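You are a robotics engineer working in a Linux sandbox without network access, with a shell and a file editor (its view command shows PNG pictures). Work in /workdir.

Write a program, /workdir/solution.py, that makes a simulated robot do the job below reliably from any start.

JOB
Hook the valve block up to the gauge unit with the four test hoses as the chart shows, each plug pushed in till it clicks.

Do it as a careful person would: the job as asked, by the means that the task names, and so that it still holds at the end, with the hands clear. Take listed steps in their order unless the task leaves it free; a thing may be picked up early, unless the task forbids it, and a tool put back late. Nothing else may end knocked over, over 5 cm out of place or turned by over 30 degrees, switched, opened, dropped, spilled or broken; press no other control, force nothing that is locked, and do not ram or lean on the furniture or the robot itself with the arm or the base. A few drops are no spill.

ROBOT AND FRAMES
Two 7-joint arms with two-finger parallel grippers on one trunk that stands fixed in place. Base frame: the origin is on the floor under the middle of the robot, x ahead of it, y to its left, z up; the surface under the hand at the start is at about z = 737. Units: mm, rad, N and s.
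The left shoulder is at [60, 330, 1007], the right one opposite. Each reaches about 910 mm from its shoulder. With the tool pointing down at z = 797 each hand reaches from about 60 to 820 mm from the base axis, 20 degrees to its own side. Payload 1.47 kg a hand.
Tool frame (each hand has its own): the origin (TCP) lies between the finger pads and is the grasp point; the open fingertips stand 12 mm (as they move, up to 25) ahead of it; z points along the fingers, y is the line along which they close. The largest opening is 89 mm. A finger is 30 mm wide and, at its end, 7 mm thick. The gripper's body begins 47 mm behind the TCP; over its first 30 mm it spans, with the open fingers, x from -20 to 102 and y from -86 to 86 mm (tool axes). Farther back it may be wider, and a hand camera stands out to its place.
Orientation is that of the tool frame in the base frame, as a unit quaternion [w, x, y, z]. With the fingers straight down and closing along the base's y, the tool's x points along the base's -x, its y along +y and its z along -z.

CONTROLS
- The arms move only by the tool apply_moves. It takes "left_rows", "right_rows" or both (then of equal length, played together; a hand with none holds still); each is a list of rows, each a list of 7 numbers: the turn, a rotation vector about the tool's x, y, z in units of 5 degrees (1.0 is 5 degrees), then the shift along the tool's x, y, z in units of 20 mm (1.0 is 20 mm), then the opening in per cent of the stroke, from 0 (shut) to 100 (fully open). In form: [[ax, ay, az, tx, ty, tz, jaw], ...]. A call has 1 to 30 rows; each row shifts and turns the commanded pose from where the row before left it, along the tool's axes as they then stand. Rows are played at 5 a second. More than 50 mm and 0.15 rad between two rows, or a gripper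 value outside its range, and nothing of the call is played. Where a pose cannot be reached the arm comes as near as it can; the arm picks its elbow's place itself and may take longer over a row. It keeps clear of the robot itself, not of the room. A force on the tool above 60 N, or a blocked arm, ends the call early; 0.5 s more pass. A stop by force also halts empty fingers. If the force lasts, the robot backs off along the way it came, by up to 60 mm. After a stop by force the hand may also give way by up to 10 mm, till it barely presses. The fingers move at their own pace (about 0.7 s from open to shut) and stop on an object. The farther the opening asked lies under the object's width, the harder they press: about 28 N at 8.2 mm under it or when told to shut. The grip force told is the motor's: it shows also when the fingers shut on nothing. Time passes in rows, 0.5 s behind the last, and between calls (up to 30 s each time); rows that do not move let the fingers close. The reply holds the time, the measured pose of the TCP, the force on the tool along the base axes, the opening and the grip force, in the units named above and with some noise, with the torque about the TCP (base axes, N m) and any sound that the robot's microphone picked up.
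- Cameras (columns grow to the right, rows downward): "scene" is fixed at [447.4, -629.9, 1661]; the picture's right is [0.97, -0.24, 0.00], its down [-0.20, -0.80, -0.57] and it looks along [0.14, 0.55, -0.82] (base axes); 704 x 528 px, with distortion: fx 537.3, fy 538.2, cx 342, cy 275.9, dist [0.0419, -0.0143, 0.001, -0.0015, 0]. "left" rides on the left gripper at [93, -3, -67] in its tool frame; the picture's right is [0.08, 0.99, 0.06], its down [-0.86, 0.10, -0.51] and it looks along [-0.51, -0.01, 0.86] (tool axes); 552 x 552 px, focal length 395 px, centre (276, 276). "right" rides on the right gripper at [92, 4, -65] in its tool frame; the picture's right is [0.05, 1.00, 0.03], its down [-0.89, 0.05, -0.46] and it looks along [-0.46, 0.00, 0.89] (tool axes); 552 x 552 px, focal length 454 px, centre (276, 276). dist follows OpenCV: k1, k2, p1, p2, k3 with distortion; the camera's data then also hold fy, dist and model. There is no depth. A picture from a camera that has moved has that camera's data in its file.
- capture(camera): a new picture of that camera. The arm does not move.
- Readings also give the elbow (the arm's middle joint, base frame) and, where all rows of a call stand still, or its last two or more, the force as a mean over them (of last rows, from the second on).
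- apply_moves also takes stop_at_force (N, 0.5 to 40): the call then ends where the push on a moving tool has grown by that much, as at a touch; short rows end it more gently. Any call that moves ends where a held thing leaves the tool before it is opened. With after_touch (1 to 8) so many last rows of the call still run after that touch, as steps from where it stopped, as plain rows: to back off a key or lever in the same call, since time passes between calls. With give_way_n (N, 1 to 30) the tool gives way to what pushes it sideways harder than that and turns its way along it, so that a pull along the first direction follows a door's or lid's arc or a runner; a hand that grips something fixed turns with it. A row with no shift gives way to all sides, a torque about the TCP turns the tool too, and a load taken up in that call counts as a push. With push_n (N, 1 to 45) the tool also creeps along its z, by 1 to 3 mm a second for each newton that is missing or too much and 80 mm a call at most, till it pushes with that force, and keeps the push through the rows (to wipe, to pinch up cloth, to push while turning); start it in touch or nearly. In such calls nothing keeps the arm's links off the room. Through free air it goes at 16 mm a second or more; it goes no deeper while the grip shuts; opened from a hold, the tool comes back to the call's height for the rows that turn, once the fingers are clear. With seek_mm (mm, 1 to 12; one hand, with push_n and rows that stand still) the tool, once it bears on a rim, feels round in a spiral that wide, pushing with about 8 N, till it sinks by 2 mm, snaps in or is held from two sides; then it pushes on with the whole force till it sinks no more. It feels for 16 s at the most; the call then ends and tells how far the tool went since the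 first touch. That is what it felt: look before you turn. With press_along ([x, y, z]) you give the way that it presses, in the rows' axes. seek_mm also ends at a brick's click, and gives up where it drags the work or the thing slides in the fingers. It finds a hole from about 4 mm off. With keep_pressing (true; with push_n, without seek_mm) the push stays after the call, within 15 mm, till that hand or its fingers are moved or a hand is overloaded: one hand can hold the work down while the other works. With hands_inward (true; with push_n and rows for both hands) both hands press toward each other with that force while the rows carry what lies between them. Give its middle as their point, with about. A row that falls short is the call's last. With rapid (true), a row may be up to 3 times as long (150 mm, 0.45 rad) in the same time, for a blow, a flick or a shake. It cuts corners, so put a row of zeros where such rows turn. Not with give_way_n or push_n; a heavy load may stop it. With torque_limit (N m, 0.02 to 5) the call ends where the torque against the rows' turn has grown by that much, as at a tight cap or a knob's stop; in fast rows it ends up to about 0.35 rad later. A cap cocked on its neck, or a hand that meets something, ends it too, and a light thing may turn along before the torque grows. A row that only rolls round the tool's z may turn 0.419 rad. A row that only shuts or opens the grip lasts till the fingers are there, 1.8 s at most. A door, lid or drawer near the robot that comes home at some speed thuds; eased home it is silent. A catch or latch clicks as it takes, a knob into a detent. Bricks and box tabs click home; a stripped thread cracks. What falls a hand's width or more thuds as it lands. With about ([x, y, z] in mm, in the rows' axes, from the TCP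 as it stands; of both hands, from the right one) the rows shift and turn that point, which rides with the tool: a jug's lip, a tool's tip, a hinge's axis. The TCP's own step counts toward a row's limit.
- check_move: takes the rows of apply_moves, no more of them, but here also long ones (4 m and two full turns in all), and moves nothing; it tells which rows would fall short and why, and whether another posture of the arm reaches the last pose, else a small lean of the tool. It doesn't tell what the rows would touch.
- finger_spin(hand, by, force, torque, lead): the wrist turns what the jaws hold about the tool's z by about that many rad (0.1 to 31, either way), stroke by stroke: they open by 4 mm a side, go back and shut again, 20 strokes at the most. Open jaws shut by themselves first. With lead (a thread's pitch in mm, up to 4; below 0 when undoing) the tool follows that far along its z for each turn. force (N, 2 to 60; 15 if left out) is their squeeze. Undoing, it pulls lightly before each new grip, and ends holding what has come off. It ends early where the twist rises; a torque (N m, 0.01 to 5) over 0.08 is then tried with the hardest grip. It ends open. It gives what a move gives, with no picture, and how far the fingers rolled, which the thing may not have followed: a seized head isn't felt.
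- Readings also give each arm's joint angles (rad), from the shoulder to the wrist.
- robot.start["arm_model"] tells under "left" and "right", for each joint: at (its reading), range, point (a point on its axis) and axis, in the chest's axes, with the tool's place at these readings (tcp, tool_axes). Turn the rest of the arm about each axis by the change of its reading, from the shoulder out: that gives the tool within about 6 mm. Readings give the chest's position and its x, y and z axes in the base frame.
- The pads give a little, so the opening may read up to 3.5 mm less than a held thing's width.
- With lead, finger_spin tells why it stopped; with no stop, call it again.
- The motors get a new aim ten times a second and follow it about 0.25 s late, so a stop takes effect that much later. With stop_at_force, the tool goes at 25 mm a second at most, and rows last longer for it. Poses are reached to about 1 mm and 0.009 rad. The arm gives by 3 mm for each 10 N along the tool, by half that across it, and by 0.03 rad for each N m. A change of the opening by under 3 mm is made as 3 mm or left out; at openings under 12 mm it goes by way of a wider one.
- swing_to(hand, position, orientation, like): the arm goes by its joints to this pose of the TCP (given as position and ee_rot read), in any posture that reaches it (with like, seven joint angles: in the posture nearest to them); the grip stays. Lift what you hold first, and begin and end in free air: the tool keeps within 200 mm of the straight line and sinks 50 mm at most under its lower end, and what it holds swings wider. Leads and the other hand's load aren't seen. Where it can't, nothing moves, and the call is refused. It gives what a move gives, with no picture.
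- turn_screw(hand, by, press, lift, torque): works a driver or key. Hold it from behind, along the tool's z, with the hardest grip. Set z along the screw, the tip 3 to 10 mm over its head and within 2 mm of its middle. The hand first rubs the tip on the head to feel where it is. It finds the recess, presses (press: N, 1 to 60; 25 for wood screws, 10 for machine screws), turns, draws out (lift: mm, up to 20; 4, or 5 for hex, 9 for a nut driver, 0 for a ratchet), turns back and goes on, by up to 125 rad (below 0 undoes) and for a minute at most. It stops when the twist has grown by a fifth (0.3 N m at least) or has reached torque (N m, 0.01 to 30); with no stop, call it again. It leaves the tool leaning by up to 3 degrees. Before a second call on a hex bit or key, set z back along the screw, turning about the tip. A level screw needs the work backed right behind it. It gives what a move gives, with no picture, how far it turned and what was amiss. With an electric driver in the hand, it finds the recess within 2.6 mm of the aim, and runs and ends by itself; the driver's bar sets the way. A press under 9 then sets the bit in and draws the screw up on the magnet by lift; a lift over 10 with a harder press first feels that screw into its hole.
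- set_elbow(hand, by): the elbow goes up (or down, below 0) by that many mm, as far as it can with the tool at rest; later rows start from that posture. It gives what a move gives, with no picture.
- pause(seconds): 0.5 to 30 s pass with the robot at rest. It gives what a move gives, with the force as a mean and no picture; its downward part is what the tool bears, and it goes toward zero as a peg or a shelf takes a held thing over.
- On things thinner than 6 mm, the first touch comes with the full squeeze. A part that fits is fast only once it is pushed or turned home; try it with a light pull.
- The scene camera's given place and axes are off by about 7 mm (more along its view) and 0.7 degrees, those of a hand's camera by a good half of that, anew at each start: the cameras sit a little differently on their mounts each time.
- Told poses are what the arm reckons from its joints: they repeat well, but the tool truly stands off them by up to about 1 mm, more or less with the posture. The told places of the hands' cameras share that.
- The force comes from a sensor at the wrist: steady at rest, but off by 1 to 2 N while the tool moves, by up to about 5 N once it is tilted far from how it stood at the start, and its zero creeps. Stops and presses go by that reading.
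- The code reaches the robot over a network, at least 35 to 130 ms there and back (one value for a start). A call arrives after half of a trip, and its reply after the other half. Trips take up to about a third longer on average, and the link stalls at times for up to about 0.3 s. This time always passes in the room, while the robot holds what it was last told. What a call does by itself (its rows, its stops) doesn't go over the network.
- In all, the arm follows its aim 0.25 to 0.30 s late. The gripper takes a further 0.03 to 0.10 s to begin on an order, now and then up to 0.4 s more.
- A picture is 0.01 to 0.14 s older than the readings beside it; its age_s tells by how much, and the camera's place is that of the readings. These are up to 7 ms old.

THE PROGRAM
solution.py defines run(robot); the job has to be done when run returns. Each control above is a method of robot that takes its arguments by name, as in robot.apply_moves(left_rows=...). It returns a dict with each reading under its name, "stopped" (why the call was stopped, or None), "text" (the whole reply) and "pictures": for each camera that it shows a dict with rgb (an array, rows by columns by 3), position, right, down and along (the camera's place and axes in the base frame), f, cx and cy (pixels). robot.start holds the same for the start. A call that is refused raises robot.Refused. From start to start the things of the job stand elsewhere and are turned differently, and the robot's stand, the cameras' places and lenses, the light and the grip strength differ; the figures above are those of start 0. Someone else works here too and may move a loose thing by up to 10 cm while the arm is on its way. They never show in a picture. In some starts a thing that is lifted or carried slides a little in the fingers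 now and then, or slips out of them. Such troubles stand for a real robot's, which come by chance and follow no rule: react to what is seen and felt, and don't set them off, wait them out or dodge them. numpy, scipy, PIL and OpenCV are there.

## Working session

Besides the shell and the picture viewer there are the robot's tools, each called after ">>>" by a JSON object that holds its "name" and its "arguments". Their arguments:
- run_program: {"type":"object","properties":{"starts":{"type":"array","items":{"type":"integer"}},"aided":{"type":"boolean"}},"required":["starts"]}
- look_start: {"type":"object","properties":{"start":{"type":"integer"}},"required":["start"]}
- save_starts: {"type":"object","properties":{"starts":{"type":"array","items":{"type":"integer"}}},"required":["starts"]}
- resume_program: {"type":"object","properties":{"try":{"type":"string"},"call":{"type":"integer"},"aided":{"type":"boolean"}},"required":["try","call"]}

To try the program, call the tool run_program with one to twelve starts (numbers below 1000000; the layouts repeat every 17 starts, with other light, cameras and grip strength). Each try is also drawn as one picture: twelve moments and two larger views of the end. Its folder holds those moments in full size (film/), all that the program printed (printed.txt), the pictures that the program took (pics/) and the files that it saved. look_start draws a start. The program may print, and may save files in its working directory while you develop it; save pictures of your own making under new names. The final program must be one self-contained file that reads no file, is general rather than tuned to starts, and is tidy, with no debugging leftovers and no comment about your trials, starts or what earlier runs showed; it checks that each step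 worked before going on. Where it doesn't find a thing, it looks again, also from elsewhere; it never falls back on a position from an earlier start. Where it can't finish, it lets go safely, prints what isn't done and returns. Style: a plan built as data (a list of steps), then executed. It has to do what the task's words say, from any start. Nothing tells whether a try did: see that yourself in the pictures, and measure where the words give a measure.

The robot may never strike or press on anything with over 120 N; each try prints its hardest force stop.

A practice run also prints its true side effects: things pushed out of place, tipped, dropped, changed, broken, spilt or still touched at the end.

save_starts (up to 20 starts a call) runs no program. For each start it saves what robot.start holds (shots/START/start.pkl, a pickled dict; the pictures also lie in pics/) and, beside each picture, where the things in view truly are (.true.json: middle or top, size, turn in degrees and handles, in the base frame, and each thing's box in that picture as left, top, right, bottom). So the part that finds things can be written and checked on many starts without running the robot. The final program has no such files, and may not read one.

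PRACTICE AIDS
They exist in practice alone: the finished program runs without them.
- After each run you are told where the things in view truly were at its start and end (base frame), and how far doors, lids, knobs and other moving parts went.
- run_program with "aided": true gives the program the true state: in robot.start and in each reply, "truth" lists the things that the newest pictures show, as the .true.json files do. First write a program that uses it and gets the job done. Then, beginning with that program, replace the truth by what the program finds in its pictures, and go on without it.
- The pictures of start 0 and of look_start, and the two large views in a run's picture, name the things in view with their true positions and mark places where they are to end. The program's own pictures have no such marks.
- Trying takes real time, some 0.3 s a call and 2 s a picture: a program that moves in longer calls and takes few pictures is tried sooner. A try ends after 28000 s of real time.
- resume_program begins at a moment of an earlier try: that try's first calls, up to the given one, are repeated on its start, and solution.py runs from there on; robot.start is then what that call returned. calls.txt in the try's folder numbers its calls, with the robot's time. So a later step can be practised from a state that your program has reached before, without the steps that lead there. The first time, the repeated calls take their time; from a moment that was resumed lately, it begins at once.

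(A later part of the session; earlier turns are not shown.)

```bash
cd /workdir && cat src/h_workplace.py src/f_arm.py src/g_grips.py
```

```text
# ---------------------------------------------------------------- the workplace

class Workplace:
    """What has been seen of the bench, and the moves that keep clear of what stands on it.

    A hose end is named (colour, unit). It is `entered` while it may be in its port, `seated` once it has clicked.
    """

    def __init__(self, robot):
        self.robot = robot
        self.arms = {kind: Arm(robot, HAND_OF[kind]) for kind in (BLOCK, GAUGE)}
        self.start_height = min(arm.pose.place[2] for arm in self.arms.values())
        self.panels, self.labels, self.wiring, self.loose = {}, {}, {}, {}
        self.entered, self.seated = set(), set()
        self.edge, self.gauge_lost = None, False

    @property
    def scale(self):
        return float(np.mean([panel.scale for panel in self.panels.values()])) if self.panels else 1.0

    @property
    def bench(self):
        return float(np.mean([panel.bench for panel in self.panels.values()]))

    def unit_boxes(self):
        """The two units and the plugs that sit in them."""
        boxes = [box for panel in self.panels.values() for box in unit_boxes(panel)]
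        for colour, kind in self.entered:
            panel = self.panels[kind]
            boxes.append(Box(panel.port(self.wiring[colour, kind]), panel.yaw,
                             self.scale * np.array([-45, -8, -8]), self.scale * np.array([0, 8, 8])))
        return boxes

    def obstacles(self):
        """The units, the chart behind them and the furniture beyond the bench's right edge."""
        back = max(panel.middle[0] for panel in self.panels.values()) + 125
        boxes = [Box(np.array([back, 0, self.bench]), 0.0, np.array([0, -500, 0]), np.array([200, 300, 500]))]
        if self.edge:
            boxes += [Box(*self.edge, np.array([-500, -500, 0]), np.array([500, -gap, height]))
                      for gap, height in ((8, 165), (50, 320), (140, 450))]
        return self.unit_boxes() + boxes

    def clear(self, path, opening, margin=8.0):
        return clearance(self.obstacles(), poses_along(path, 15.0, 8.0), opening) > margin

    def raised(self, pose):
        """The pose lifted until all of the hand is above the units."""
        lowest = (pose.place + hand_points(30) @ pose.axes.T)[:, 2].min()
        return pose.moved(UP * max(0.0, self.bench + 190 - lowest)) if self.panels else pose

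    def travel(self, arm, goal):
        """Moves the empty hand, wide open: straight if that is clear, else over everything."""
        if arm.opening < STROKE:
            arm.go(self.raised(arm.pose))
            arm.opening = STROKE
        if self.panels and not self.clear([arm.pose, goal], arm.opening, 15.0):
            arm.go(self.raised(arm.pose), self.raised(goal), goal)
        else:
            arm.go(goal)

    def park(self, arm):
        rest = Pose(np.array([420.0, arm.shoulder[1], self.start_height]), 90.0 * arm.side)
        if np.linalg.norm(arm.pose.place - rest.place) > 5:
            arm.move(self.raised(arm.pose))
            arm.opening = STROKE
            arm.rest(rest)

    def call(self, kind):
        """The arm that serves a unit, with the other one out of its way."""
        self.park(self.arms[OTHER[kind]])
        return self.arms[kind]

    def front_views(self, kind):
        """Pictures toward a unit's face, or toward its side of the bench, from one place after another."""
        arm = self.call(kind)
        x, y = self.panels[kind].middle[:2] if kind in self.panels else (730.0, 150.0 * arm.side)
        for back, outward, pitch in ((270, 0, 30), (290, 120, 30), (290, -120, 30), (350, 0, 35), (230, 50, 25)):
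            goal = Pose(np.array([x - back, y + outward * arm.side, arm.shoulder[2] - 45.0]), 4.0 * arm.side, pitch)
            self.travel(arm, goal)
            yield arm.look()

    def search_unit(self, kind):
        """Looks along the bench until it sees all four ports of a unit."""
        for view in self.front_views(kind):
            panel = panel_by_labels(view, self.panels[kind]) if self.gauge_lost else find_panel(view, kind, self.scale)
            if panel:
                return view, panel
        raise StepFailed(f"the {kind} was not found")

    def measure_unit(self, kind):
        """Measures a unit from several sides, which also tells how the camera sits on its hand."""
        arm = self.arms[kind]
        view, panel = self.search_unit(kind)
        sightings = [(view, track_panel(view, panel)[1])]
        self.labels[kind] = label_glyphs(view, panel)
        for distance, *angles in ((250, 12, 30, 0), (290, 40, 28, 0), (300, 70, 5, -42), (290, 15, 6, 0), (390, 20, 18, 0)):
            arm.go(arm.viewpoint(panel.middle + 20 * UP, distance, *angles))
            view = arm.look()
            tracked, seen = track_panel(view, panel, 20.0)
            if len(seen) >= 6:
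                sightings.append((view, seen))
                panel = tracked
        panel, mount, error = calibrate(panel, sightings)
        if len(sightings) < 4 or error > 2.0:
            raise StepFailed(f"the views of the {kind} do not agree")
        self.panels[kind], arm.mount = panel, mount

    def follow_gauge(self, view):
        """The gauge unit stands loose, so its place is measured anew from its ports."""
        panel, seen = track_panel(view, self.panels[GAUGE], 14.0, (30.0, 0.1, 2.0))
        self.gauge_lost = len(seen) < 2
        if not self.gauge_lost:
            self.panels[GAUGE] = panel

    def watch_gauge(self, view):
        """Checks in a view from above that the gauge unit's yellow top is still where it was."""
        panel = self.panels[GAUGE]
        top = plane_grid(panel.middle + panel.scale * (42 * panel.inward + 100 * UP),
                         panel.scale * panel.rightward, panel.scale * panel.inward, 144, 36, 4.0)
        shown = view.shows(top, 2) & (view.sample(top, view.fingers) < 0.01)
        if shown.sum() > 150 and is_yellow(view.sample(top))[shown].mean() < 0.85:
            self.gauge_lost = True

    def find_gauge(self):
        view, self.panels[GAUGE] = self.search_unit(GAUGE)
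        self.follow_gauge(view)
        if self.gauge_lost:
            raise StepFailed("the gauge unit's ports were not found")

    def read_chart(self):
        arm = self.call(GAUGE)
        middle = np.mean([panel.middle for panel in self.panels.values()], axis=0)
        for back, aside, up, pitch in ((200, -20, 315, 50), (230, -70, 350, 45), (230, 40, 330, 52), (170, -20, 290, 55)):
            self.travel(arm, Pose(middle + [-back, aside, up], -4.0, pitch))
            chart = find_chart(arm.look())
            self.wiring = chart and match_chart(chart, self.labels)
            if self.wiring:
                return
        raise StepFailed("the chart could not be read")

    def bench_map(self, arm, middle, half_size):
        view = arm.look()
        self.watch_gauge(view)
        hidden = view.fingers | cover(view, [box.corners() for box in self.unit_boxes()], 1)
        return BenchMap(view, hidden, np.append(middle[:2], self.bench + PLUG_RADIUS * self.scale), half_size, self.scale)

    def overview(self, arm, middle, distance=470.0, pitch=-20.0):
        """The map of the bench about a point, seen from high above."""
        middle = np.append(middle[:2], self.bench)
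        pose = self.raised(arm.viewpoint(middle, distance, 90.0, pitch))
        poses = (pose.moved(step * np.array([-4.0, -10.0 * arm.side, 4.0])) for step in range(25))
        pose = next((pose for pose in poses if clearance(self.obstacles(), [pose], STROKE) > 16), None)
        if pose is None:
            raise StepFailed("there is no room to look from")
        self.travel(arm, pose)
        return self.bench_map(arm, middle, (0.66 * distance,) * 2)

    def overviews(self, kind):
        """Maps of a unit's side of the bench, from one place after another."""
        arm = self.call(kind)
        for back, outward, pitch in ((160, 80, -20), (70, 130, -12), (320, 60, -20), (150, -100, -24), (240, 170, -12)):
            yield self.overview(arm, self.panels[kind].middle + [-back, outward * arm.side, 0], pitch=pitch)

    def survey_hoses(self, kind):
        """Notes where the loose plugs on a unit's side lie, and where the bench ends."""
        wanted = {(colour, kind) for colour in COLOURS}
        for bench_map in itertools.islice(self.overviews(kind), 3):
            if kind == GAUGE and not self.edge:
                self.edge = bench_map.right_edge(self.panels[GAUGE].port(3)[1] - 60)
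            for key in sorted(wanted):
                plugs = self.own_plugs(bench_map, *key, SURE_PLUG)
                if plugs:
                    self.loose[key] = plugs[0]
                    wanted.remove(key)
            if not wanted and (self.edge or kind == BLOCK):
                return

    def other_end(self, colour, kind):
        """Where the hose's other plug sits or was last seen, or None."""
        other = OTHER[kind]
        if (colour, other) in self.entered:
            return self.panels[other].port(self.wiring[colour, other]) - 22 * self.panels[other].inward
        return self.loose[colour, other].middle if (colour, other) in self.loose else None

    def own_plugs(self, bench_map, colour, kind, least):
        """The plugs in a map that may be the end of a hose that belongs to a unit, likeliest first."""
        side = self.arms[kind].side
        sure = [plug for each in COLOURS for plug in bench_map.plugs(each) if plug.score > SURE_PLUG]
        plugs = [plug for plug in bench_map.plugs(colour) if plug.score > SURE_PLUG
                 or plug.score > least and all(np.linalg.norm(plug.middle - other.middle) > 25 for other in sure)]
        other = OTHER[kind]
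        if (colour, other) in self.entered:
            return plugs
        if len(plugs) > 1 and plugs[1].score > SURE_PLUG:
            self.loose[colour, other], own = sorted(plugs[:2], key=lambda plug: side * plug.middle[1])
            return [own]
        border = (self.panels[BLOCK].port(3)[1] + self.panels[GAUGE].port(0)[1]) / 2
        end = self.other_end(colour, kind)
        return [plug for plug in plugs if (side * (plug.middle[1] - border) > 0 if end is None
                                           else np.linalg.norm(plug.middle - end) > 60)]

    def examine(self, arm, guess):
        """Looks at a plug from close above; returns it with the map, or None where it is no plug."""
        bench_map = self.overview(arm, guess.middle, 300.0, -24.0)
        for plug in bench_map.plugs(guess.colour):
            if plug.score > LIKELY_PLUG and np.linalg.norm(plug.middle - guess.middle) < (130 if plug.score > SURE_PLUG else 15):
                fitted = fit_sleeve(bench_map.view, plug, self.scale, (1.5, 1.5, 0.5, 4, 1))
                if plug.score > SURE_PLUG or fitted.score > 0.7:
                    return fitted, bench_map
        return None

    def inspect(self, kind):
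        """Returns the plugs that show in a unit's ports, by colour; an end whose port is empty counts as loose again."""
        arm, found = self.call(kind), {}
        unseen = {colour for colour in COLOURS if (colour, kind) in self.entered}
        for yaw, pitch in ((10, -8), (60, -12), (90, -20)):
            if not unseen:
                break
            if kind == GAUGE and self.gauge_lost:
                self.find_gauge()
            panel = self.panels[kind]
            self.travel(arm, self.raised(arm.viewpoint(panel.middle + (30 - 1.3 * yaw) * panel.inward, 380, yaw, pitch)))
            view = arm.look()
            self.watch_gauge(view)
            for colour in sorted(unseen):
                place = panel.port(self.wiring[colour, kind]) - (TIP - NIPPLE) * self.scale * panel.inward
                plug = fit_sleeve(view, Plug(colour, place, panel.inward), self.scale, (4, 2.5, 0.5, 2, 1))
                if plug.score > 0.55:
                    found[colour] = plug
                    unseen.remove(colour)
        for view in itertools.islice(self.front_views(kind), 2 if unseen else 0):
            rings = measure_marks(view, self.panels[kind], 6.0)
            out = {(colour, kind) for colour in unseen if self.wiring[colour, kind] in rings}
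            self.entered -= out
            self.seated -= out
        return found


# ---------------------------------------------------------------- arms

class Arm:
    """One arm with its hand camera. `pose` is the pose that it was last told to take."""

    def __init__(self, robot, name):
        self.robot, self.name, self.side = robot, name, SIDE_OF[name]
        self.reading = robot.start
        self.pose = self.measured()
        self.opening = STROKE
        self.mount = np.zeros(6)
        self.rest_posture = None
        self.clicked = False
        view = View(robot.start["pictures"][name])
        self.eye = (view.origin - self.pose.place) @ self.pose.axes
        self.gaze = view.axes[:, 2] @ self.pose.axes
        shoulder = np.array(robot.start["arm_model"][name]["point"][0])
        self.shoulder = robot.start["chest position"] + shoulder @ np.array(robot.start["chest axes"])

    def read(self, what):
        return np.array(self.reading[f"{self.name}_{what}"], float)

    def other_hand(self):
        return np.array(self.reading["right_position" if self.name == "left" else "left_position"], float)

    def wrist_yaw(self, yaw):
        """The same direction, counted the way round that this wrist can turn."""
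        return self.side * ((self.side * yaw + 55.0) % 360.0 - 55.0)

    def measured(self):
        axes = Rotation.from_quat(np.roll(self.read("ee_rot"), -1)).as_matrix()
        yaw, roll, pitch = Rotation.from_matrix(axes @ tool_axes(0)).as_euler("ZXY", degrees=True)
        return Pose(self.read("position"), self.wrist_yaw(yaw), -pitch, roll)

    def rows(self, path, step, turn=8.0):
        poses = [self.pose] + poses_along([self.pose, *path], step, turn)
        return [[*map(float, Rotation.from_matrix(a.axes.T @ b.axes).as_rotvec(degrees=True) / 5),
                 *map(float, (b.place - a.place) @ a.axes / 20), float(100 * self.opening / STROKE)]
                for a, b in zip(poses, poses[1:])]

    def play(self, rows, **options):
        """Plays rows and returns why they were stopped, or None."""
        for first in range(0, len(rows), 30):
            self.reading = self.robot.apply_moves(**{f"{self.name}_rows": rows[first:first + 30]}, **options)
            self.clicked |= any(sound in str(self.reading.get("heard")) for sound in ("snap", "click"))
            if self.reading["stopped"]:
                self.pose = self.measured()
                return self.reading["stopped"]
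        return None

    def move(self, *path, step=40.0, **options):
        rows = self.rows(path, step)
        self.pose = path[-1]
        return self.play(rows, **options)

    def go(self, *path, step=40.0):
        """Moves through free air and comes to rest."""
        goal = path[-1]
        stopped = self.move(*path, goal, step=step)
        if stopped and self.opening > 0 and np.linalg.norm(self.read("force")) < 8 and "left the tool" in stopped:
            stopped = self.move(*path, goal, step=step)
        load = np.linalg.norm(self.read("force"))
        if not stopped and load < 2.5 and 3 < np.linalg.norm(self.read("position") - goal.place) < 20:
            self.pose = self.measured()
            self.move(goal, goal)
        now = self.measured()
        if np.linalg.norm(now.place - goal.place) > 6 + min(load, 8) or angle_between(now.axes, goal.axes) > 3:
            self.pose = now
            raise StepFailed(f"the {self.name} hand fell short of its aim ({stopped})")

    def shift(self, by, step=2.0, **options):
        return self.move(self.pose.moved(by), step=step, **options)

    def settle_at(self, before, pose):
        """Comes up to a pose in a straight line and takes out the joints' play across that line."""
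        self.go(before, pose, step=15.0)
        way, miss = unit(pose.place - before.place), pose.place - self.read("position")
        miss -= (miss @ way) * way
        if np.linalg.norm(miss) > 0.5:
            self.shift(0.8 * miss)

    def grip(self, opening):
        self.opening = opening
        self.move(self.pose, self.pose, self.pose)
        return float(self.read("width"))

    def set_elbow(self, height):
        self.reading = self.robot.set_elbow(hand=self.name, by=float(height - self.read("elbow")[2]))
        if self.reading["stopped"]:
            self.pose = self.measured()

    def slack(self, pose):
        """How much farther the arm could stretch at a pose."""
        tool = pose.axes[:, 2]
        span = pose.place - 247.0 * tool - self.shoulder
        return 648.0 - np.hypot(span @ tool, np.linalg.norm(np.cross(span, tool)) - 76.0)

    def can_follow(self, *path):
        rows = self.rows(path, 120.0, 30.0)[:30]
        return "would fall short:" not in self.robot.check_move(**{f"{self.name}_rows": rows})["text"]

    def viewpoint(self, target, distance, yaw, pitch, roll=0.0):
        """The pose from which the camera looks at a target; yaw and roll count toward this arm's side."""
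        pose = Pose(target, self.side * yaw, pitch, self.side * roll)
        pose = pose.moved(-pose.axes @ (self.eye + distance * self.gaze))
        while self.slack(pose) < 25:
            pose = pose.moved(10 * unit((self.shoulder - pose.place) * [1, 1, 0]))
        return pose

    def look(self):
        """A picture, with the mask of the hand's own fingers as `fingers`."""
        view = View(self.robot.capture(camera=self.name)["pictures"][self.name], self.mount)
        now = self.measured()
        view.fingers = cover(view, now.place + hand_parts(float(self.read("width")))[:-2] @ now.axes.T, 6)
        return view

    def rest(self, pose):
        """Goes to its resting pose, in the posture that it first had there."""
        self.move(pose)
        posture = self.read("joint angles")
        if self.rest_posture is None:
            self.rest_posture = posture
        if np.abs(posture - self.rest_posture).max() > 0.5 or np.linalg.norm(self.read("position") - pose.place) > 6:
            orientation = np.roll(Rotation.from_matrix(pose.axes).as_quat(), 1)
            self.reading = self.robot.swing_to(hand=self.name, position=pose.place.tolist(),
                                               orientation=orientation.tolist(), like=self.rest_posture.tolist())
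            self.pose = self.measured()


# ---------------------------------------------------------------- grips

PLUG_PITCH = 9.0


@dataclass
class Grip:
    """A way to take a plug or its hose. Only a `direct` grip serves to push the plug in."""
    pose: Pose
    opening: float
    point: np.ndarray
    behind: float
    direct: bool
    cost: float

    @property
    def on_hose(self):
        return self.behind > SLEEVE

    def above(self, height):
        return lifted(self.pose, height)


def lifted(pose, height):
    """A pose drawn up and, if the hand is rolled, a little toward the side that it leans to."""
    return pose.moved(height * unit(UP - tool_axes(pose.yaw, 0, pose.roll)[:, 2]))


def held_by(plug, pose):
    """A plug's pose in the tool's axes."""
    return replace(plug, middle=(plug.middle - pose.place) @ pose.axes, axis=plug.axis @ pose.axes)


def carried(held, pose):
    """A held plug's pose in the base frame."""
    return replace(held, middle=pose.place + pose.axes @ held.middle, axis=pose.axes @ held.axis)


def pinch_pose(point, height, yaw, pitch, roll, opening, overlap=None):
    """The pose with the fingers on either side of a point and their lowest corner `height` below it."""
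    corner = np.array([15.0 if pitch >= 0 else -15.0, 0.0, fingertip(opening)])
    depth = (height - (opening / 2 + 7) * abs(np.sin(np.radians(roll)))) / np.cos(np.radians(roll))
    if overlap is None:
        overlap = np.sign(corner[0]) * min(15.0, 0.5 * depth / max(np.tan(np.radians(abs(pitch))), 0.01))
    place = point - overlap * heading(yaw) + depth * tool_axes(yaw, 0, roll)[:, 2]
    return Pose(place - tool_axes(yaw, pitch, roll) @ corner, yaw, pitch, roll)


def plug_grips(arm, plug, bench, scale):
    """Grips on a plug: the direct ones, and others that only serve to lay it somewhere better."""
    radius, yaw = PLUG_RADIUS * scale, yaw_of(plug.axis)
    height = np.clip(plug.middle[2] - bench, radius, radius + 4)
    for spare, tightness in ((13.0, 0.0), (6.5, 8.0)):
        opening = 2 * radius + spare
        if -35 < arm.side * arm.wrist_yaw(yaw) < 215:
            pose = pinch_pose(plug.middle, height, arm.wrist_yaw(yaw), PLUG_PITCH, 0, opening, 31 - SLEEVE / 2 * scale)
            yield Grip(pose, opening, plug.middle, 0.0, True, tightness)
    for behind, flip, skew, pitch, roll in itertools.product(
            (0.0, 8.0, -16.0), (0, 180), (0, -20, 20, -35, 35, -48, 48), (0, 14, -14, 28), (0, -7, 7, -13, 13)):
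        point = plug.middle - behind * scale * plug.axis
        opening = 2 * radius + 8 + 26 * abs(np.sin(np.radians(skew)))
        if (opening / 2 + 7) * abs(np.sin(np.radians(roll))) < radius - 2.0:
            pose = pinch_pose(point, height, arm.wrist_yaw(yaw + flip + skew), pitch, roll, opening)
            cost = 45 + 0.6 * abs(behind) + 0.02 * flip + 0.8 * abs(skew) + 0.3 * abs(pitch) + 0.15 * roll ** 2
            yield Grip(pose, opening, point, behind, False, cost)


def hose_grips(arm, hose, bench, scale):
    """Grips along a hose that was traced from its plug on, to pull the plug into the open."""
    for number in range(2, min(len(hose) - 2, 70), 3):
        point = np.append(hose[number, :2], bench + HOSE_RADIUS * scale)
        yaw, behind = yaw_of(hose[number - 2] - hose[number + 2]), TAIL * scale + 5.0 * number
        for flip, (skew, pitch) in itertools.product((0, 180), ((0, 0), (0, 14), (25, 22), (-25, 22), (42, 32), (-42, 32))):
            opening = 18.0 + 0.15 * abs(skew)
            pose = pinch_pose(point, HOSE_RADIUS * scale, arm.wrist_yaw(yaw + flip + skew), pitch, 0, opening)
            yield Grip(pose, opening, point, behind, False, 80 + 0.25 * behind + 0.02 * flip + 0.6 * pitch + 0.4 * abs(skew))


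def crowding(grip, bench_map, clutter):
    """The area of other hoses that lies under or between the fingers."""
    tips = grip.pose.place + grip.pose.axes[:, 2] * fingertip(grip.opening)
    patch = plane_grid(tips, heading(grip.pose.yaw), heading(grip.pose.yaw + 90), 16, grip.opening / 2 + 8, 2.0)
    return 4.0 * bench_map.at(clutter, patch).sum()


def dragged(end, start, goal, length):
    """Where the end of a hose comes to lie when a point `length` from it is pulled from start to goal."""
    for point in np.linspace(start, goal, 16):
        gap = np.linalg.norm(end - point)
        if gap > length:
            end = point + (end - point) * length / gap
    return end


def burial(panel, port, point):
    """How likely the hose from a port is to come to lie over a point on the bench (0 to 1)."""
    offset = point - panel.port(port)
    depth = max(-offset @ panel.inward, 0.0)
    return float(np.exp(-0.5 * (offset @ panel.rightward / (28 + 0.2 * depth)) ** 2 - (depth / 220) ** 2))
```

```bash
cd /workdir && cat src/e_plugs.py src/d_shapes.py
```

```text
# ---------------------------------------------------------------- hoses and plugs

SURE_PLUG, LIKELY_PLUG = 0.84, 0.62


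@dataclass
class Plug:
    """`middle` is the middle of the coloured sleeve; `axis` points toward the nipple."""
    colour: str
    middle: np.ndarray
    axis: np.ndarray
    score: float = 0.0


def membership(strength, least):
    """1 on a thing and 0 off it, with the edge where its strength has fallen to a half."""
    peak = cv2.dilate(cv2.GaussianBlur(strength.astype(np.float32), (0, 0), 1.0), np.ones((5, 5), np.uint8))
    return np.clip(2.5 * strength / np.maximum(peak, least) - 0.7, 0, 1)


class BenchMap:
    """A picture laid flat at the plugs' height, a millimetre to the pixel, as one map per hose colour."""

    def __init__(self, view, hidden, middle, half_size, scale):
        self.view, self.scale, self.found = view, scale, {}
        self.grid = plane_grid(middle, AHEAD, LEFT, *half_size, 1.0)
        steep = unit(view.origin - self.grid)[..., 2] > 0.6
        self.valid = steep & view.shows(self.grid, 2) & (view.sample(self.grid, hidden) < 0.01)
        if not self.valid.any():
            raise StepFailed("the picture does not show the bench")
        self.image = view.sample(self.grid)
        nearest = ndimage.distance_transform_edt(~self.valid, return_distances=False, return_indices=True)
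        ground = cv2.medianBlur(self.image[tuple(nearest)].astype(np.uint8), 51).astype(np.float32) + 2
        cast = self.bench_colour(ground)
        ground /= cast
        level = ground.mean(-1, keepdims=True)
        self.plain = self.valid & (np.ptp(ground / level, axis=-1) < 0.2) & (level[..., 0] > 0.25)
        balanced = (self.image + 2) / cast / np.maximum(level, 0.25)
        slope = ndimage.gaussian_gradient_magnitude(np.log(balanced.mean(-1)), 1.0)
        self.edges = np.clip(slope / 0.08, 0, 1) * self.valid
        self.maps = {colour: membership(tint, 0.3) * self.plain for colour, tint in tints(balanced).items()}
        lighter = np.minimum(np.log(balanced.min(-1)), 0.3)
        sharp = cv2.dilate(self.edges, np.ones((15, 15), np.uint8)) > 0.45
        self.maps["white"] = membership(lighter, 0.2) * self.plain * sharp

    def bench_colour(self, ground):
        """The commonest colour, which is the bench's."""
        pixels = ground[self.valid][::37]
        chroma = pixels / pixels.sum(-1, keepdims=True)
        votes = cKDTree(chroma).query_ball_point(chroma[::20], 0.015, return_length=True)
        return np.median(pixels[np.linalg.norm(chroma - chroma[20 * np.argmax(votes)], axis=1) < 0.02], axis=0)

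    def at(self, image, points):
        pixels = np.atleast_2d(points[..., :2] - self.grid[0, 0, :2])
        return sample_pixels(image, pixels.reshape(len(pixels), -1, 2)).reshape(points.shape[:-1])

    def plugs(self, colour):
        """The plugs of one colour, best first."""
        if colour in self.found:
            return self.found[colour]
        thick = cv2.GaussianBlur(self.maps[colour].astype(np.float32), (0, 0), 5.0 * self.scale)
        peaks = np.argwhere((thick > 0.5) & (thick == ndimage.maximum_filter(thick, 11)))
        peaks = sorted(map(tuple, peaks), key=lambda peak: -thick[peak])[:25]
        kept = self.found[colour] = []
        for plug in sorted((self.match_plug(colour, self.grid[peak]) for peak in peaks), key=lambda plug: -plug.score):
            if all(np.linalg.norm(plug.middle - other.middle) > 14 for other in kept):
                kept.append(plug)
        return kept

    def match_plug(self, colour, near):
        """The best fit of a plug near a point: a sleeve with a nut ahead of it and a hose behind it."""
        middles = plane_grid(near, AHEAD, LEFT, 7.5, 7.5, 1.5).reshape(-1, 3)
        yaws = np.arange(0.0, 360.0, 6.0)
        cos, sin = np.cos(np.radians(yaws))[:, None, None], np.sin(np.radians(yaws))[:, None, None]

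        def values(image, along, across):
            a, b = self.scale * np.array(np.meshgrid(along, across))
            return self.at(image, middles[:, None, None, None, :2] + np.stack([a * cos - b * sin, a * sin + b * cos], -1))

        def mean(image, along, across):
            return values(image, along, across).mean((-1, -2))

        share, along, across = self.maps[colour], np.linspace(-10, 10, 7), [-5, -4, 0, 4, 5]
        sleeve = mean(share, along, across) - 0.7 * mean(share, along, [-11, -9.5, 9.5, 11])
        sleeve -= 0.4 * mean(share, [-15.5, -18], [-7, -5.5, 5.5, 7]) + 0.3 * mean(share, [38, 42, 46], [-2, 0, 2])
        if colour != "white":
            sleeve -= 0.3 * mean(share, [15, 18], across)
        hose = values(share, [-26, -30, -36, -39, -42], [-3, 0, 3]).max(-2).mean(-1)
        metal = mean(self.edges, [14, 18, 22], [-7, -4, 4, 7]) + mean(self.edges, [26, 30], [-2.5, 2.5])
        score = 0.65 * sleeve + 0.15 * hose + 0.1 * metal
        i, j = np.unravel_index(np.argmax(score), score.shape)
        return Plug(colour, middles[i], heading(yaws[j]), float(score[i, j]))

    def trace(self, colour, start, way):
        """Follows a hose from `start` along `way`, also under others, in steps of 5 mm."""
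        share = cv2.GaussianBlur(self.maps[colour].astype(np.float32), (0, 0), 1.2)
        bends, ahead = np.arange(-40.0, 41.0, 4.0), np.array([4.0, 7.0, 10.0, 14.0, 18.0])
        points, yaw, seen = [start], yaw_of(way), 1
        while len(points) - seen < 6 and len(points) < HOSE_LENGTH * self.scale / 5:
            probes = points[-1] + np.array([heading(yaw + bend) for bend in bends])[:, None] * ahead[:, None]
            yaw += bends[np.argmax(self.at(share, probes).mean(-1) - 0.002 * np.abs(bends))]
            points.append(points[-1] + 5 * heading(yaw))
            if self.at(share, points[-1]) > 0.35:
                seen = len(points)
        return np.array(points[:seen])

    def hose_of(self, plug):
        return self.trace(plug.colour, plug.middle - TAIL * self.scale * plug.axis, -plug.axis)

    def longest_hose(self, colour):
        """The longest stretch of a hose that shows, wherever it begins."""
        share = cv2.GaussianBlur(self.maps[colour].astype(np.float32), (0, 0), 1.2)
        ways, stretches = np.array([heading(yaw) for yaw in range(0, 180, 10)]), []
        for _ in range(12):
            seed = self.grid[np.unravel_index(np.argmax(share), share.shape)]
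            way = ways[np.argmax(self.at(share, seed + ways[:, None] * np.arange(-14.0, 15.0, 2.0)[:, None]).sum(-1))]
            stretches.append(np.concatenate([self.trace(colour, seed, way)[::-1], self.trace(colour, seed, -way)]))
            share[self.stroke(stretches[-1], 25)] = 0
        return max(stretches, key=len)

    def stroke(self, points, width):
        """The mask of a line through the points."""
        pixels = np.round(np.array(points)[:, :2] - self.grid[0, 0, :2]).astype(np.int32)
        return cv2.polylines(np.zeros(self.valid.shape, np.uint8), [pixels], False, 1, round(width)) > 0

    def clutter(self, plug, hose):
        """The mask of all hoses and plugs but for one plug and a stretch of its hose."""
        def body(of, extra):
            ends = [of.middle + reach * self.scale * of.axis for reach in (-16, 27)]
            return self.stroke(ends, 2 * PLUG_RADIUS * self.scale + extra)

        own = body(plug, 5) | self.stroke([plug.middle, *hose], 9)
        taken = np.zeros_like(own)
        for colour, share in self.maps.items():
            mask = ndimage.binary_opening(share > 0.6, np.ones((2, 2)))
            for other in self.plugs(colour):
                mask |= body(other, 0) & (other.score > SURE_PLUG)
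            # A plug's own metal parts look white.
            taken |= mask & ~own if colour in (plug.colour, "white") else mask
        return taken

    def right_edge(self, left_limit):
        """The bench's right edge as (point, yaw): the first long step into the dark, or None."""
        light = np.where(self.valid, np.log(self.image.mean(-1) + 8), np.nan).astype(np.float32)
        middle, yaws = self.grid.mean((0, 1)), np.arange(-6.0, 6.1, 1.0)
        lines = np.array([heading(yaw) for yaw in yaws])[:, None] * np.arange(-160.0, 161.0, 8.0)[:, None]
        best = None
        for y in np.arange(left_limit, self.grid[0, 0, 1] + 6, -2.0):
            point = np.array([middle[0], y, middle[2]])
            steps = self.at(light, point + lines + 4 * LEFT) - self.at(light, point + lines - 4 * LEFT)
            votes = np.sum(np.nan_to_num(steps) > 0.25, axis=1)
            if votes.max() > (best[0] if best else 16):
                best = votes.max(), point, yaws[np.argmax(votes)]
            if best and best[1][1] - y > 12:
                break
        return best and best[1:]


def on_plug(view, middles, axes, scale, along, radius, angle):
    """Pixels of points on a plug, for many poses at once; the angle counts from the side facing the camera."""
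    toward = view.origin - middles
    facing = unit(toward - axes * np.sum(toward * axes, -1, keepdims=True))
    along, radius, angle = (x[:, None] for x in np.broadcast_arrays(along, radius, angle))
    radial = np.cos(angle) * facing[:, None] + np.sin(angle) * np.cross(axes, facing)[:, None]
    return view.project(middles[:, None] + scale * (along * axes[:, None] + radius * radial))


def varied(plug, changes):
    """Middles and axes of a plug that is shifted along, across and up, then turned in yaw and pitch."""
    side = unit(np.cross(UP, plug.axis))
    frame = np.array([plug.axis, side, np.cross(plug.axis, side)])
    return plug.middle + changes[:, :3] @ frame, unit(plug.axis + np.tan(np.radians(changes[:, 3:])) @ frame[1:])


def best_pose(guess, spread, merit, start=np.zeros(5), reach=1.0):
    """The pose of highest merit about a guess that may be off by `spread` (see `varied`)."""
    random, change, scatter = np.random.default_rng(0), start, np.diag((reach * spread) ** 2)
    for blur in np.geomspace(1.0 + 3.0 * reach, 1.0, 9):
        trials = random.multivariate_normal(change, scatter, 500)
        best = trials[np.argsort(0.005 * np.sum((trials / spread) ** 2, -1) - merit(*varied(guess, trials), blur))[:40]]
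        change, scatter = best.mean(0), 1.6 * np.cov(best.T) + np.diag((0.02 * spread) ** 2)
    middles, axes = varied(guess, change[None])
    return Plug(guess.colour, middles[0], axes[0], float(merit(middles, axes, 1.5)[0]))


def fit_sleeve(view, guess, scale, spread):
    """Fits a plug that is seen from the side by the outline of its sleeve."""
    image = cv2.GaussianBlur(view.rgb.astype(np.float32), (0, 0), 0.7)
    line, arc, ones = np.linspace(2 - SLEEVE / 2, SLEEVE / 2 - 2, 11), np.linspace(-1, 1, 11), np.ones(11)
    along, angle = np.r_[line, line, ones * SLEEVE / 2, -ones * SLEEVE / 2], np.r_[1.55 * ones, -1.55 * ones, arc, arc]

    def merit(middles, axes, blur):
        points = on_plug(view, middles, axes, scale, along, PLUG_RADIUS, angle)
        sides = points.reshape(-1, 2, 2, 11, 2)
        outward = unit(sides - sides[:, :, ::-1]).reshape(points.shape)
        inside, outside = (sample_pixels(image, points + way * blur * outward) for way in (-1, 1))
        change = (inside - outside) / (inside.mean(-1) + outside.mean(-1) + 50)[..., None]
        light = change.mean(-1)
        if guess.colour == "white":
            contrast = np.maximum(light, -0.5 * light)
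        else:
            contrast = np.maximum(1.5 * (change[..., COLOURS.index(guess.colour)] - light) + 0.25 * np.abs(light), 0)
        return np.tanh(contrast / 0.12).mean(-1)

    return best_pose(guess, np.array(spread, float), merit)


# Circular edges that show on a plug from behind: (place along it, radius, half of the arc in rad, weight).
RIMS = ((33.0, 2.9, 0.6, 0.10), (12.0, 7.0, 1.0, 0.27), (-10.6, 7.0, 1.0, 0.14), (-11.3, 6.2, 0.9, 0.07),
        (-11.3, 4.1, 1.3, 0.14), (-22.0, 3.9, 1.5, 0.14), (-22.0, 2.4, 1.4, 0.14))


def fit_rims(view, guess, scale, spread):
    """Fits a plug that is seen from behind, between the fingers, by its circular edges."""
    image = np.log(cv2.GaussianBlur(view.rgb.astype(np.float32), (0, 0), 0.6) + 15)
    along, radius, arc, weight = np.repeat(RIMS, 9, axis=0).T
    angle = arc * np.tile(np.linspace(-1, 1, 9), len(RIMS))

    def merit(middles, axes, blur):
        points, further = (on_plug(view, middles, axes, scale, along, radius, angle + step) for step in (0, 0.02))
        across = blur * unit((further - points)[..., ::-1] * [1, -1])
        change = sample_pixels(image, points + across) - sample_pixels(image, points - across)
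        return np.tanh(2 * np.linalg.norm(change, axis=-1)) @ weight / 9

    spread = np.array(spread, float)
    trials = np.array(list(itertools.product([0], np.arange(-1.8, 1.9, 0.6), np.arange(-6, 6.1, 0.3), [0], np.arange(-24, 24.1, 0.8))))
    start = trials[np.argmax(merit(*varied(guess, trials), 1.0) - 0.002 * np.sum((trials / spread) ** 2, -1))]
    return best_pose(guess, spread, merit, start, 0.25)


# ---------------------------------------------------------------- shapes of the hands and the units

@dataclass
class Pose:
    """A pose of the TCP; see tool_axes for its angles."""
    place: np.ndarray
    yaw: float = 0.0
    pitch: float = 0.0
    roll: float = 0.0

    @property
    def angles(self):
        return np.array([self.yaw, self.pitch, self.roll])

    @property
    def axes(self):
        return tool_axes(self.yaw, self.pitch, self.roll)

    def moved(self, shift):
        return replace(self, place=self.place + shift)


def poses_along(path, step, turn):
    """The poses after the first along a path, at most `step` mm and `turn` degrees apart."""
    poses = []
    for a, b in zip(path, path[1:]):
        count = max(1, np.ceil(np.linalg.norm(b.place - a.place) / step), np.ceil(np.abs(b.angles - a.angles).sum() / turn))
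        poses += [Pose(a.place + share * (b.place - a.place), *(a.angles + share * (b.angles - a.angles)))
                  for share in np.arange(1, count + 1) / count]
    return poses


def fingertip(opening):
    """How far the fingertips stand ahead of the TCP; the linkage draws them back as it opens."""
    return np.sqrt(55.0 ** 2 - (opening / 2 - 8.9) ** 2) - 30.0


def hand_parts(opening):
    """Convex parts of a hand in tool axes, each given by two facing rectangles of corners."""
    def rectangle(xs, ys, z):
        return [(x, y, z) for x in xs for y in ys]

    def box(xs, ys, zs):
        return rectangle(xs, ys, zs[0]) + rectangle(xs, ys, zs[1])

    inner, tip, knuckle = opening / 2, fingertip(opening), 56 + 0.34 * opening
    finger = [box((-15, 15), (inner, inner + 7), (tip, tip - 11)),
              box((-16, 16), (inner, inner + 13), (tip - 11, tip - 40)),
              box((-16, 16), (inner, inner + 18), (tip - 40, -47)),
              rectangle((-6, 6), (inner + 8, inner + 19), tip - 44) + rectangle((-6, 6), (40, knuckle), -48),
              rectangle((-6, 6), (40, knuckle), -48) + rectangle((-6, 6), (40, 54), -75)]
    body = [rectangle((-21, 29), (-53, 53), -47) + rectangle((-37, 37), (-47, 47), -158),
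            box((-57, -30), (-17, 17), (-87, -123)),
            box((-38, 38), (-38, 45), (-158, -290)),
            [(x, y, z) for x, z in ((99, -68), (75, -82), (112, -90), (88, -104)) for y in (-15, 15)],
            [(x, y, z) for x, z in ((80, -87), (85, -96), (34, -120), (37, -131)) for y in (-6, 6)]]
    finger = np.array(finger, float)
    return np.concatenate([finger, finger * [1, -1, 1], np.array(body, float)])


@functools.lru_cache(maxsize=None)
def hand_points(opening, spacing=9.0):
    """Points on the surface of a hand, in tool axes."""
    points = []
    for part in hand_parts(opening):
        corners = part.reshape(2, 2, 2, 3)
        sizes = [np.linalg.norm(np.diff(corners, axis=axis), axis=-1).max() for axis in range(3)]
        shares = [np.linspace([1, 0], [0, 1], int(np.ceil(size / spacing)) + 1) for size in sizes]
        solid = np.einsum("ai,bj,ck,ijkd->abcd", *shares, corners)
        skin = np.ones(solid.shape[:3], bool)
        skin[1:-1, 1:-1, 1:-1] = False
        points.append(solid[skin])
    return np.concatenate(points)


@dataclass
class Box:
    """An upright box; `low` and `high` are its bounds (inward, leftward, up) from `origin`."""
    origin: np.ndarray
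    yaw: float
    low: np.ndarray
    high: np.ndarray

    @property
    def axes(self):
        return np.array([heading(self.yaw), heading(self.yaw + 90), UP]).T

    def corners(self):
        return self.origin + np.array(list(itertools.product(*zip(self.low, self.high)))) @ self.axes.T

    def distance(self, points):
        local = (points - self.origin) @ self.axes
        outside = np.maximum(self.low - local, local - self.high)
        return np.linalg.norm(np.maximum(outside, 0), axis=-1) + np.minimum(outside.max(-1), 0)


UNIT_BOXES = {BLOCK: [((0, -100, 0), (92, 100, 74)), ((17, -100, 74), (75, 100, 124))],
              GAUGE: [((0, -150, 0), (85, 150, 143)), ((-6, -142, 75), (0, 142, 141))]}


def unit_boxes(panel):
    foot = np.append(panel.middle[:2], panel.bench)
    return [Box(foot, panel.yaw, panel.scale * np.array(low), panel.scale * np.array(high))
            for low, high in UNIT_BOXES[panel.kind]]


def clearance(boxes, poses, opening):
    """The least distance between the boxes and a hand at any of the poses."""
    points = np.concatenate([pose.place + hand_points(round(opening)) @ pose.axes.T for pose in poses])
    return min(box.distance(points).min() for box in boxes)


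def cover(view, solids, margin):
    """The pixels that convex solids, each given by its corners, take up in a picture."""
    mask = np.zeros(view.rgb.shape[:2], np.uint8)
    for corners in solids:
        edges = np.concatenate([np.linspace(a, b, 12) for a, b in itertools.combinations(corners, 2)])
        edges = edges[(edges - view.origin) @ view.axes[:, 2] > 15]
        if len(edges):
            cv2.fillConvexPoly(mask, cv2.convexHull(np.round(view.project(edges)).astype(np.int32)), 1)
    return cv2.dilate(mask, np.ones((2 * margin + 1,) * 2, np.uint8)) > 0
```

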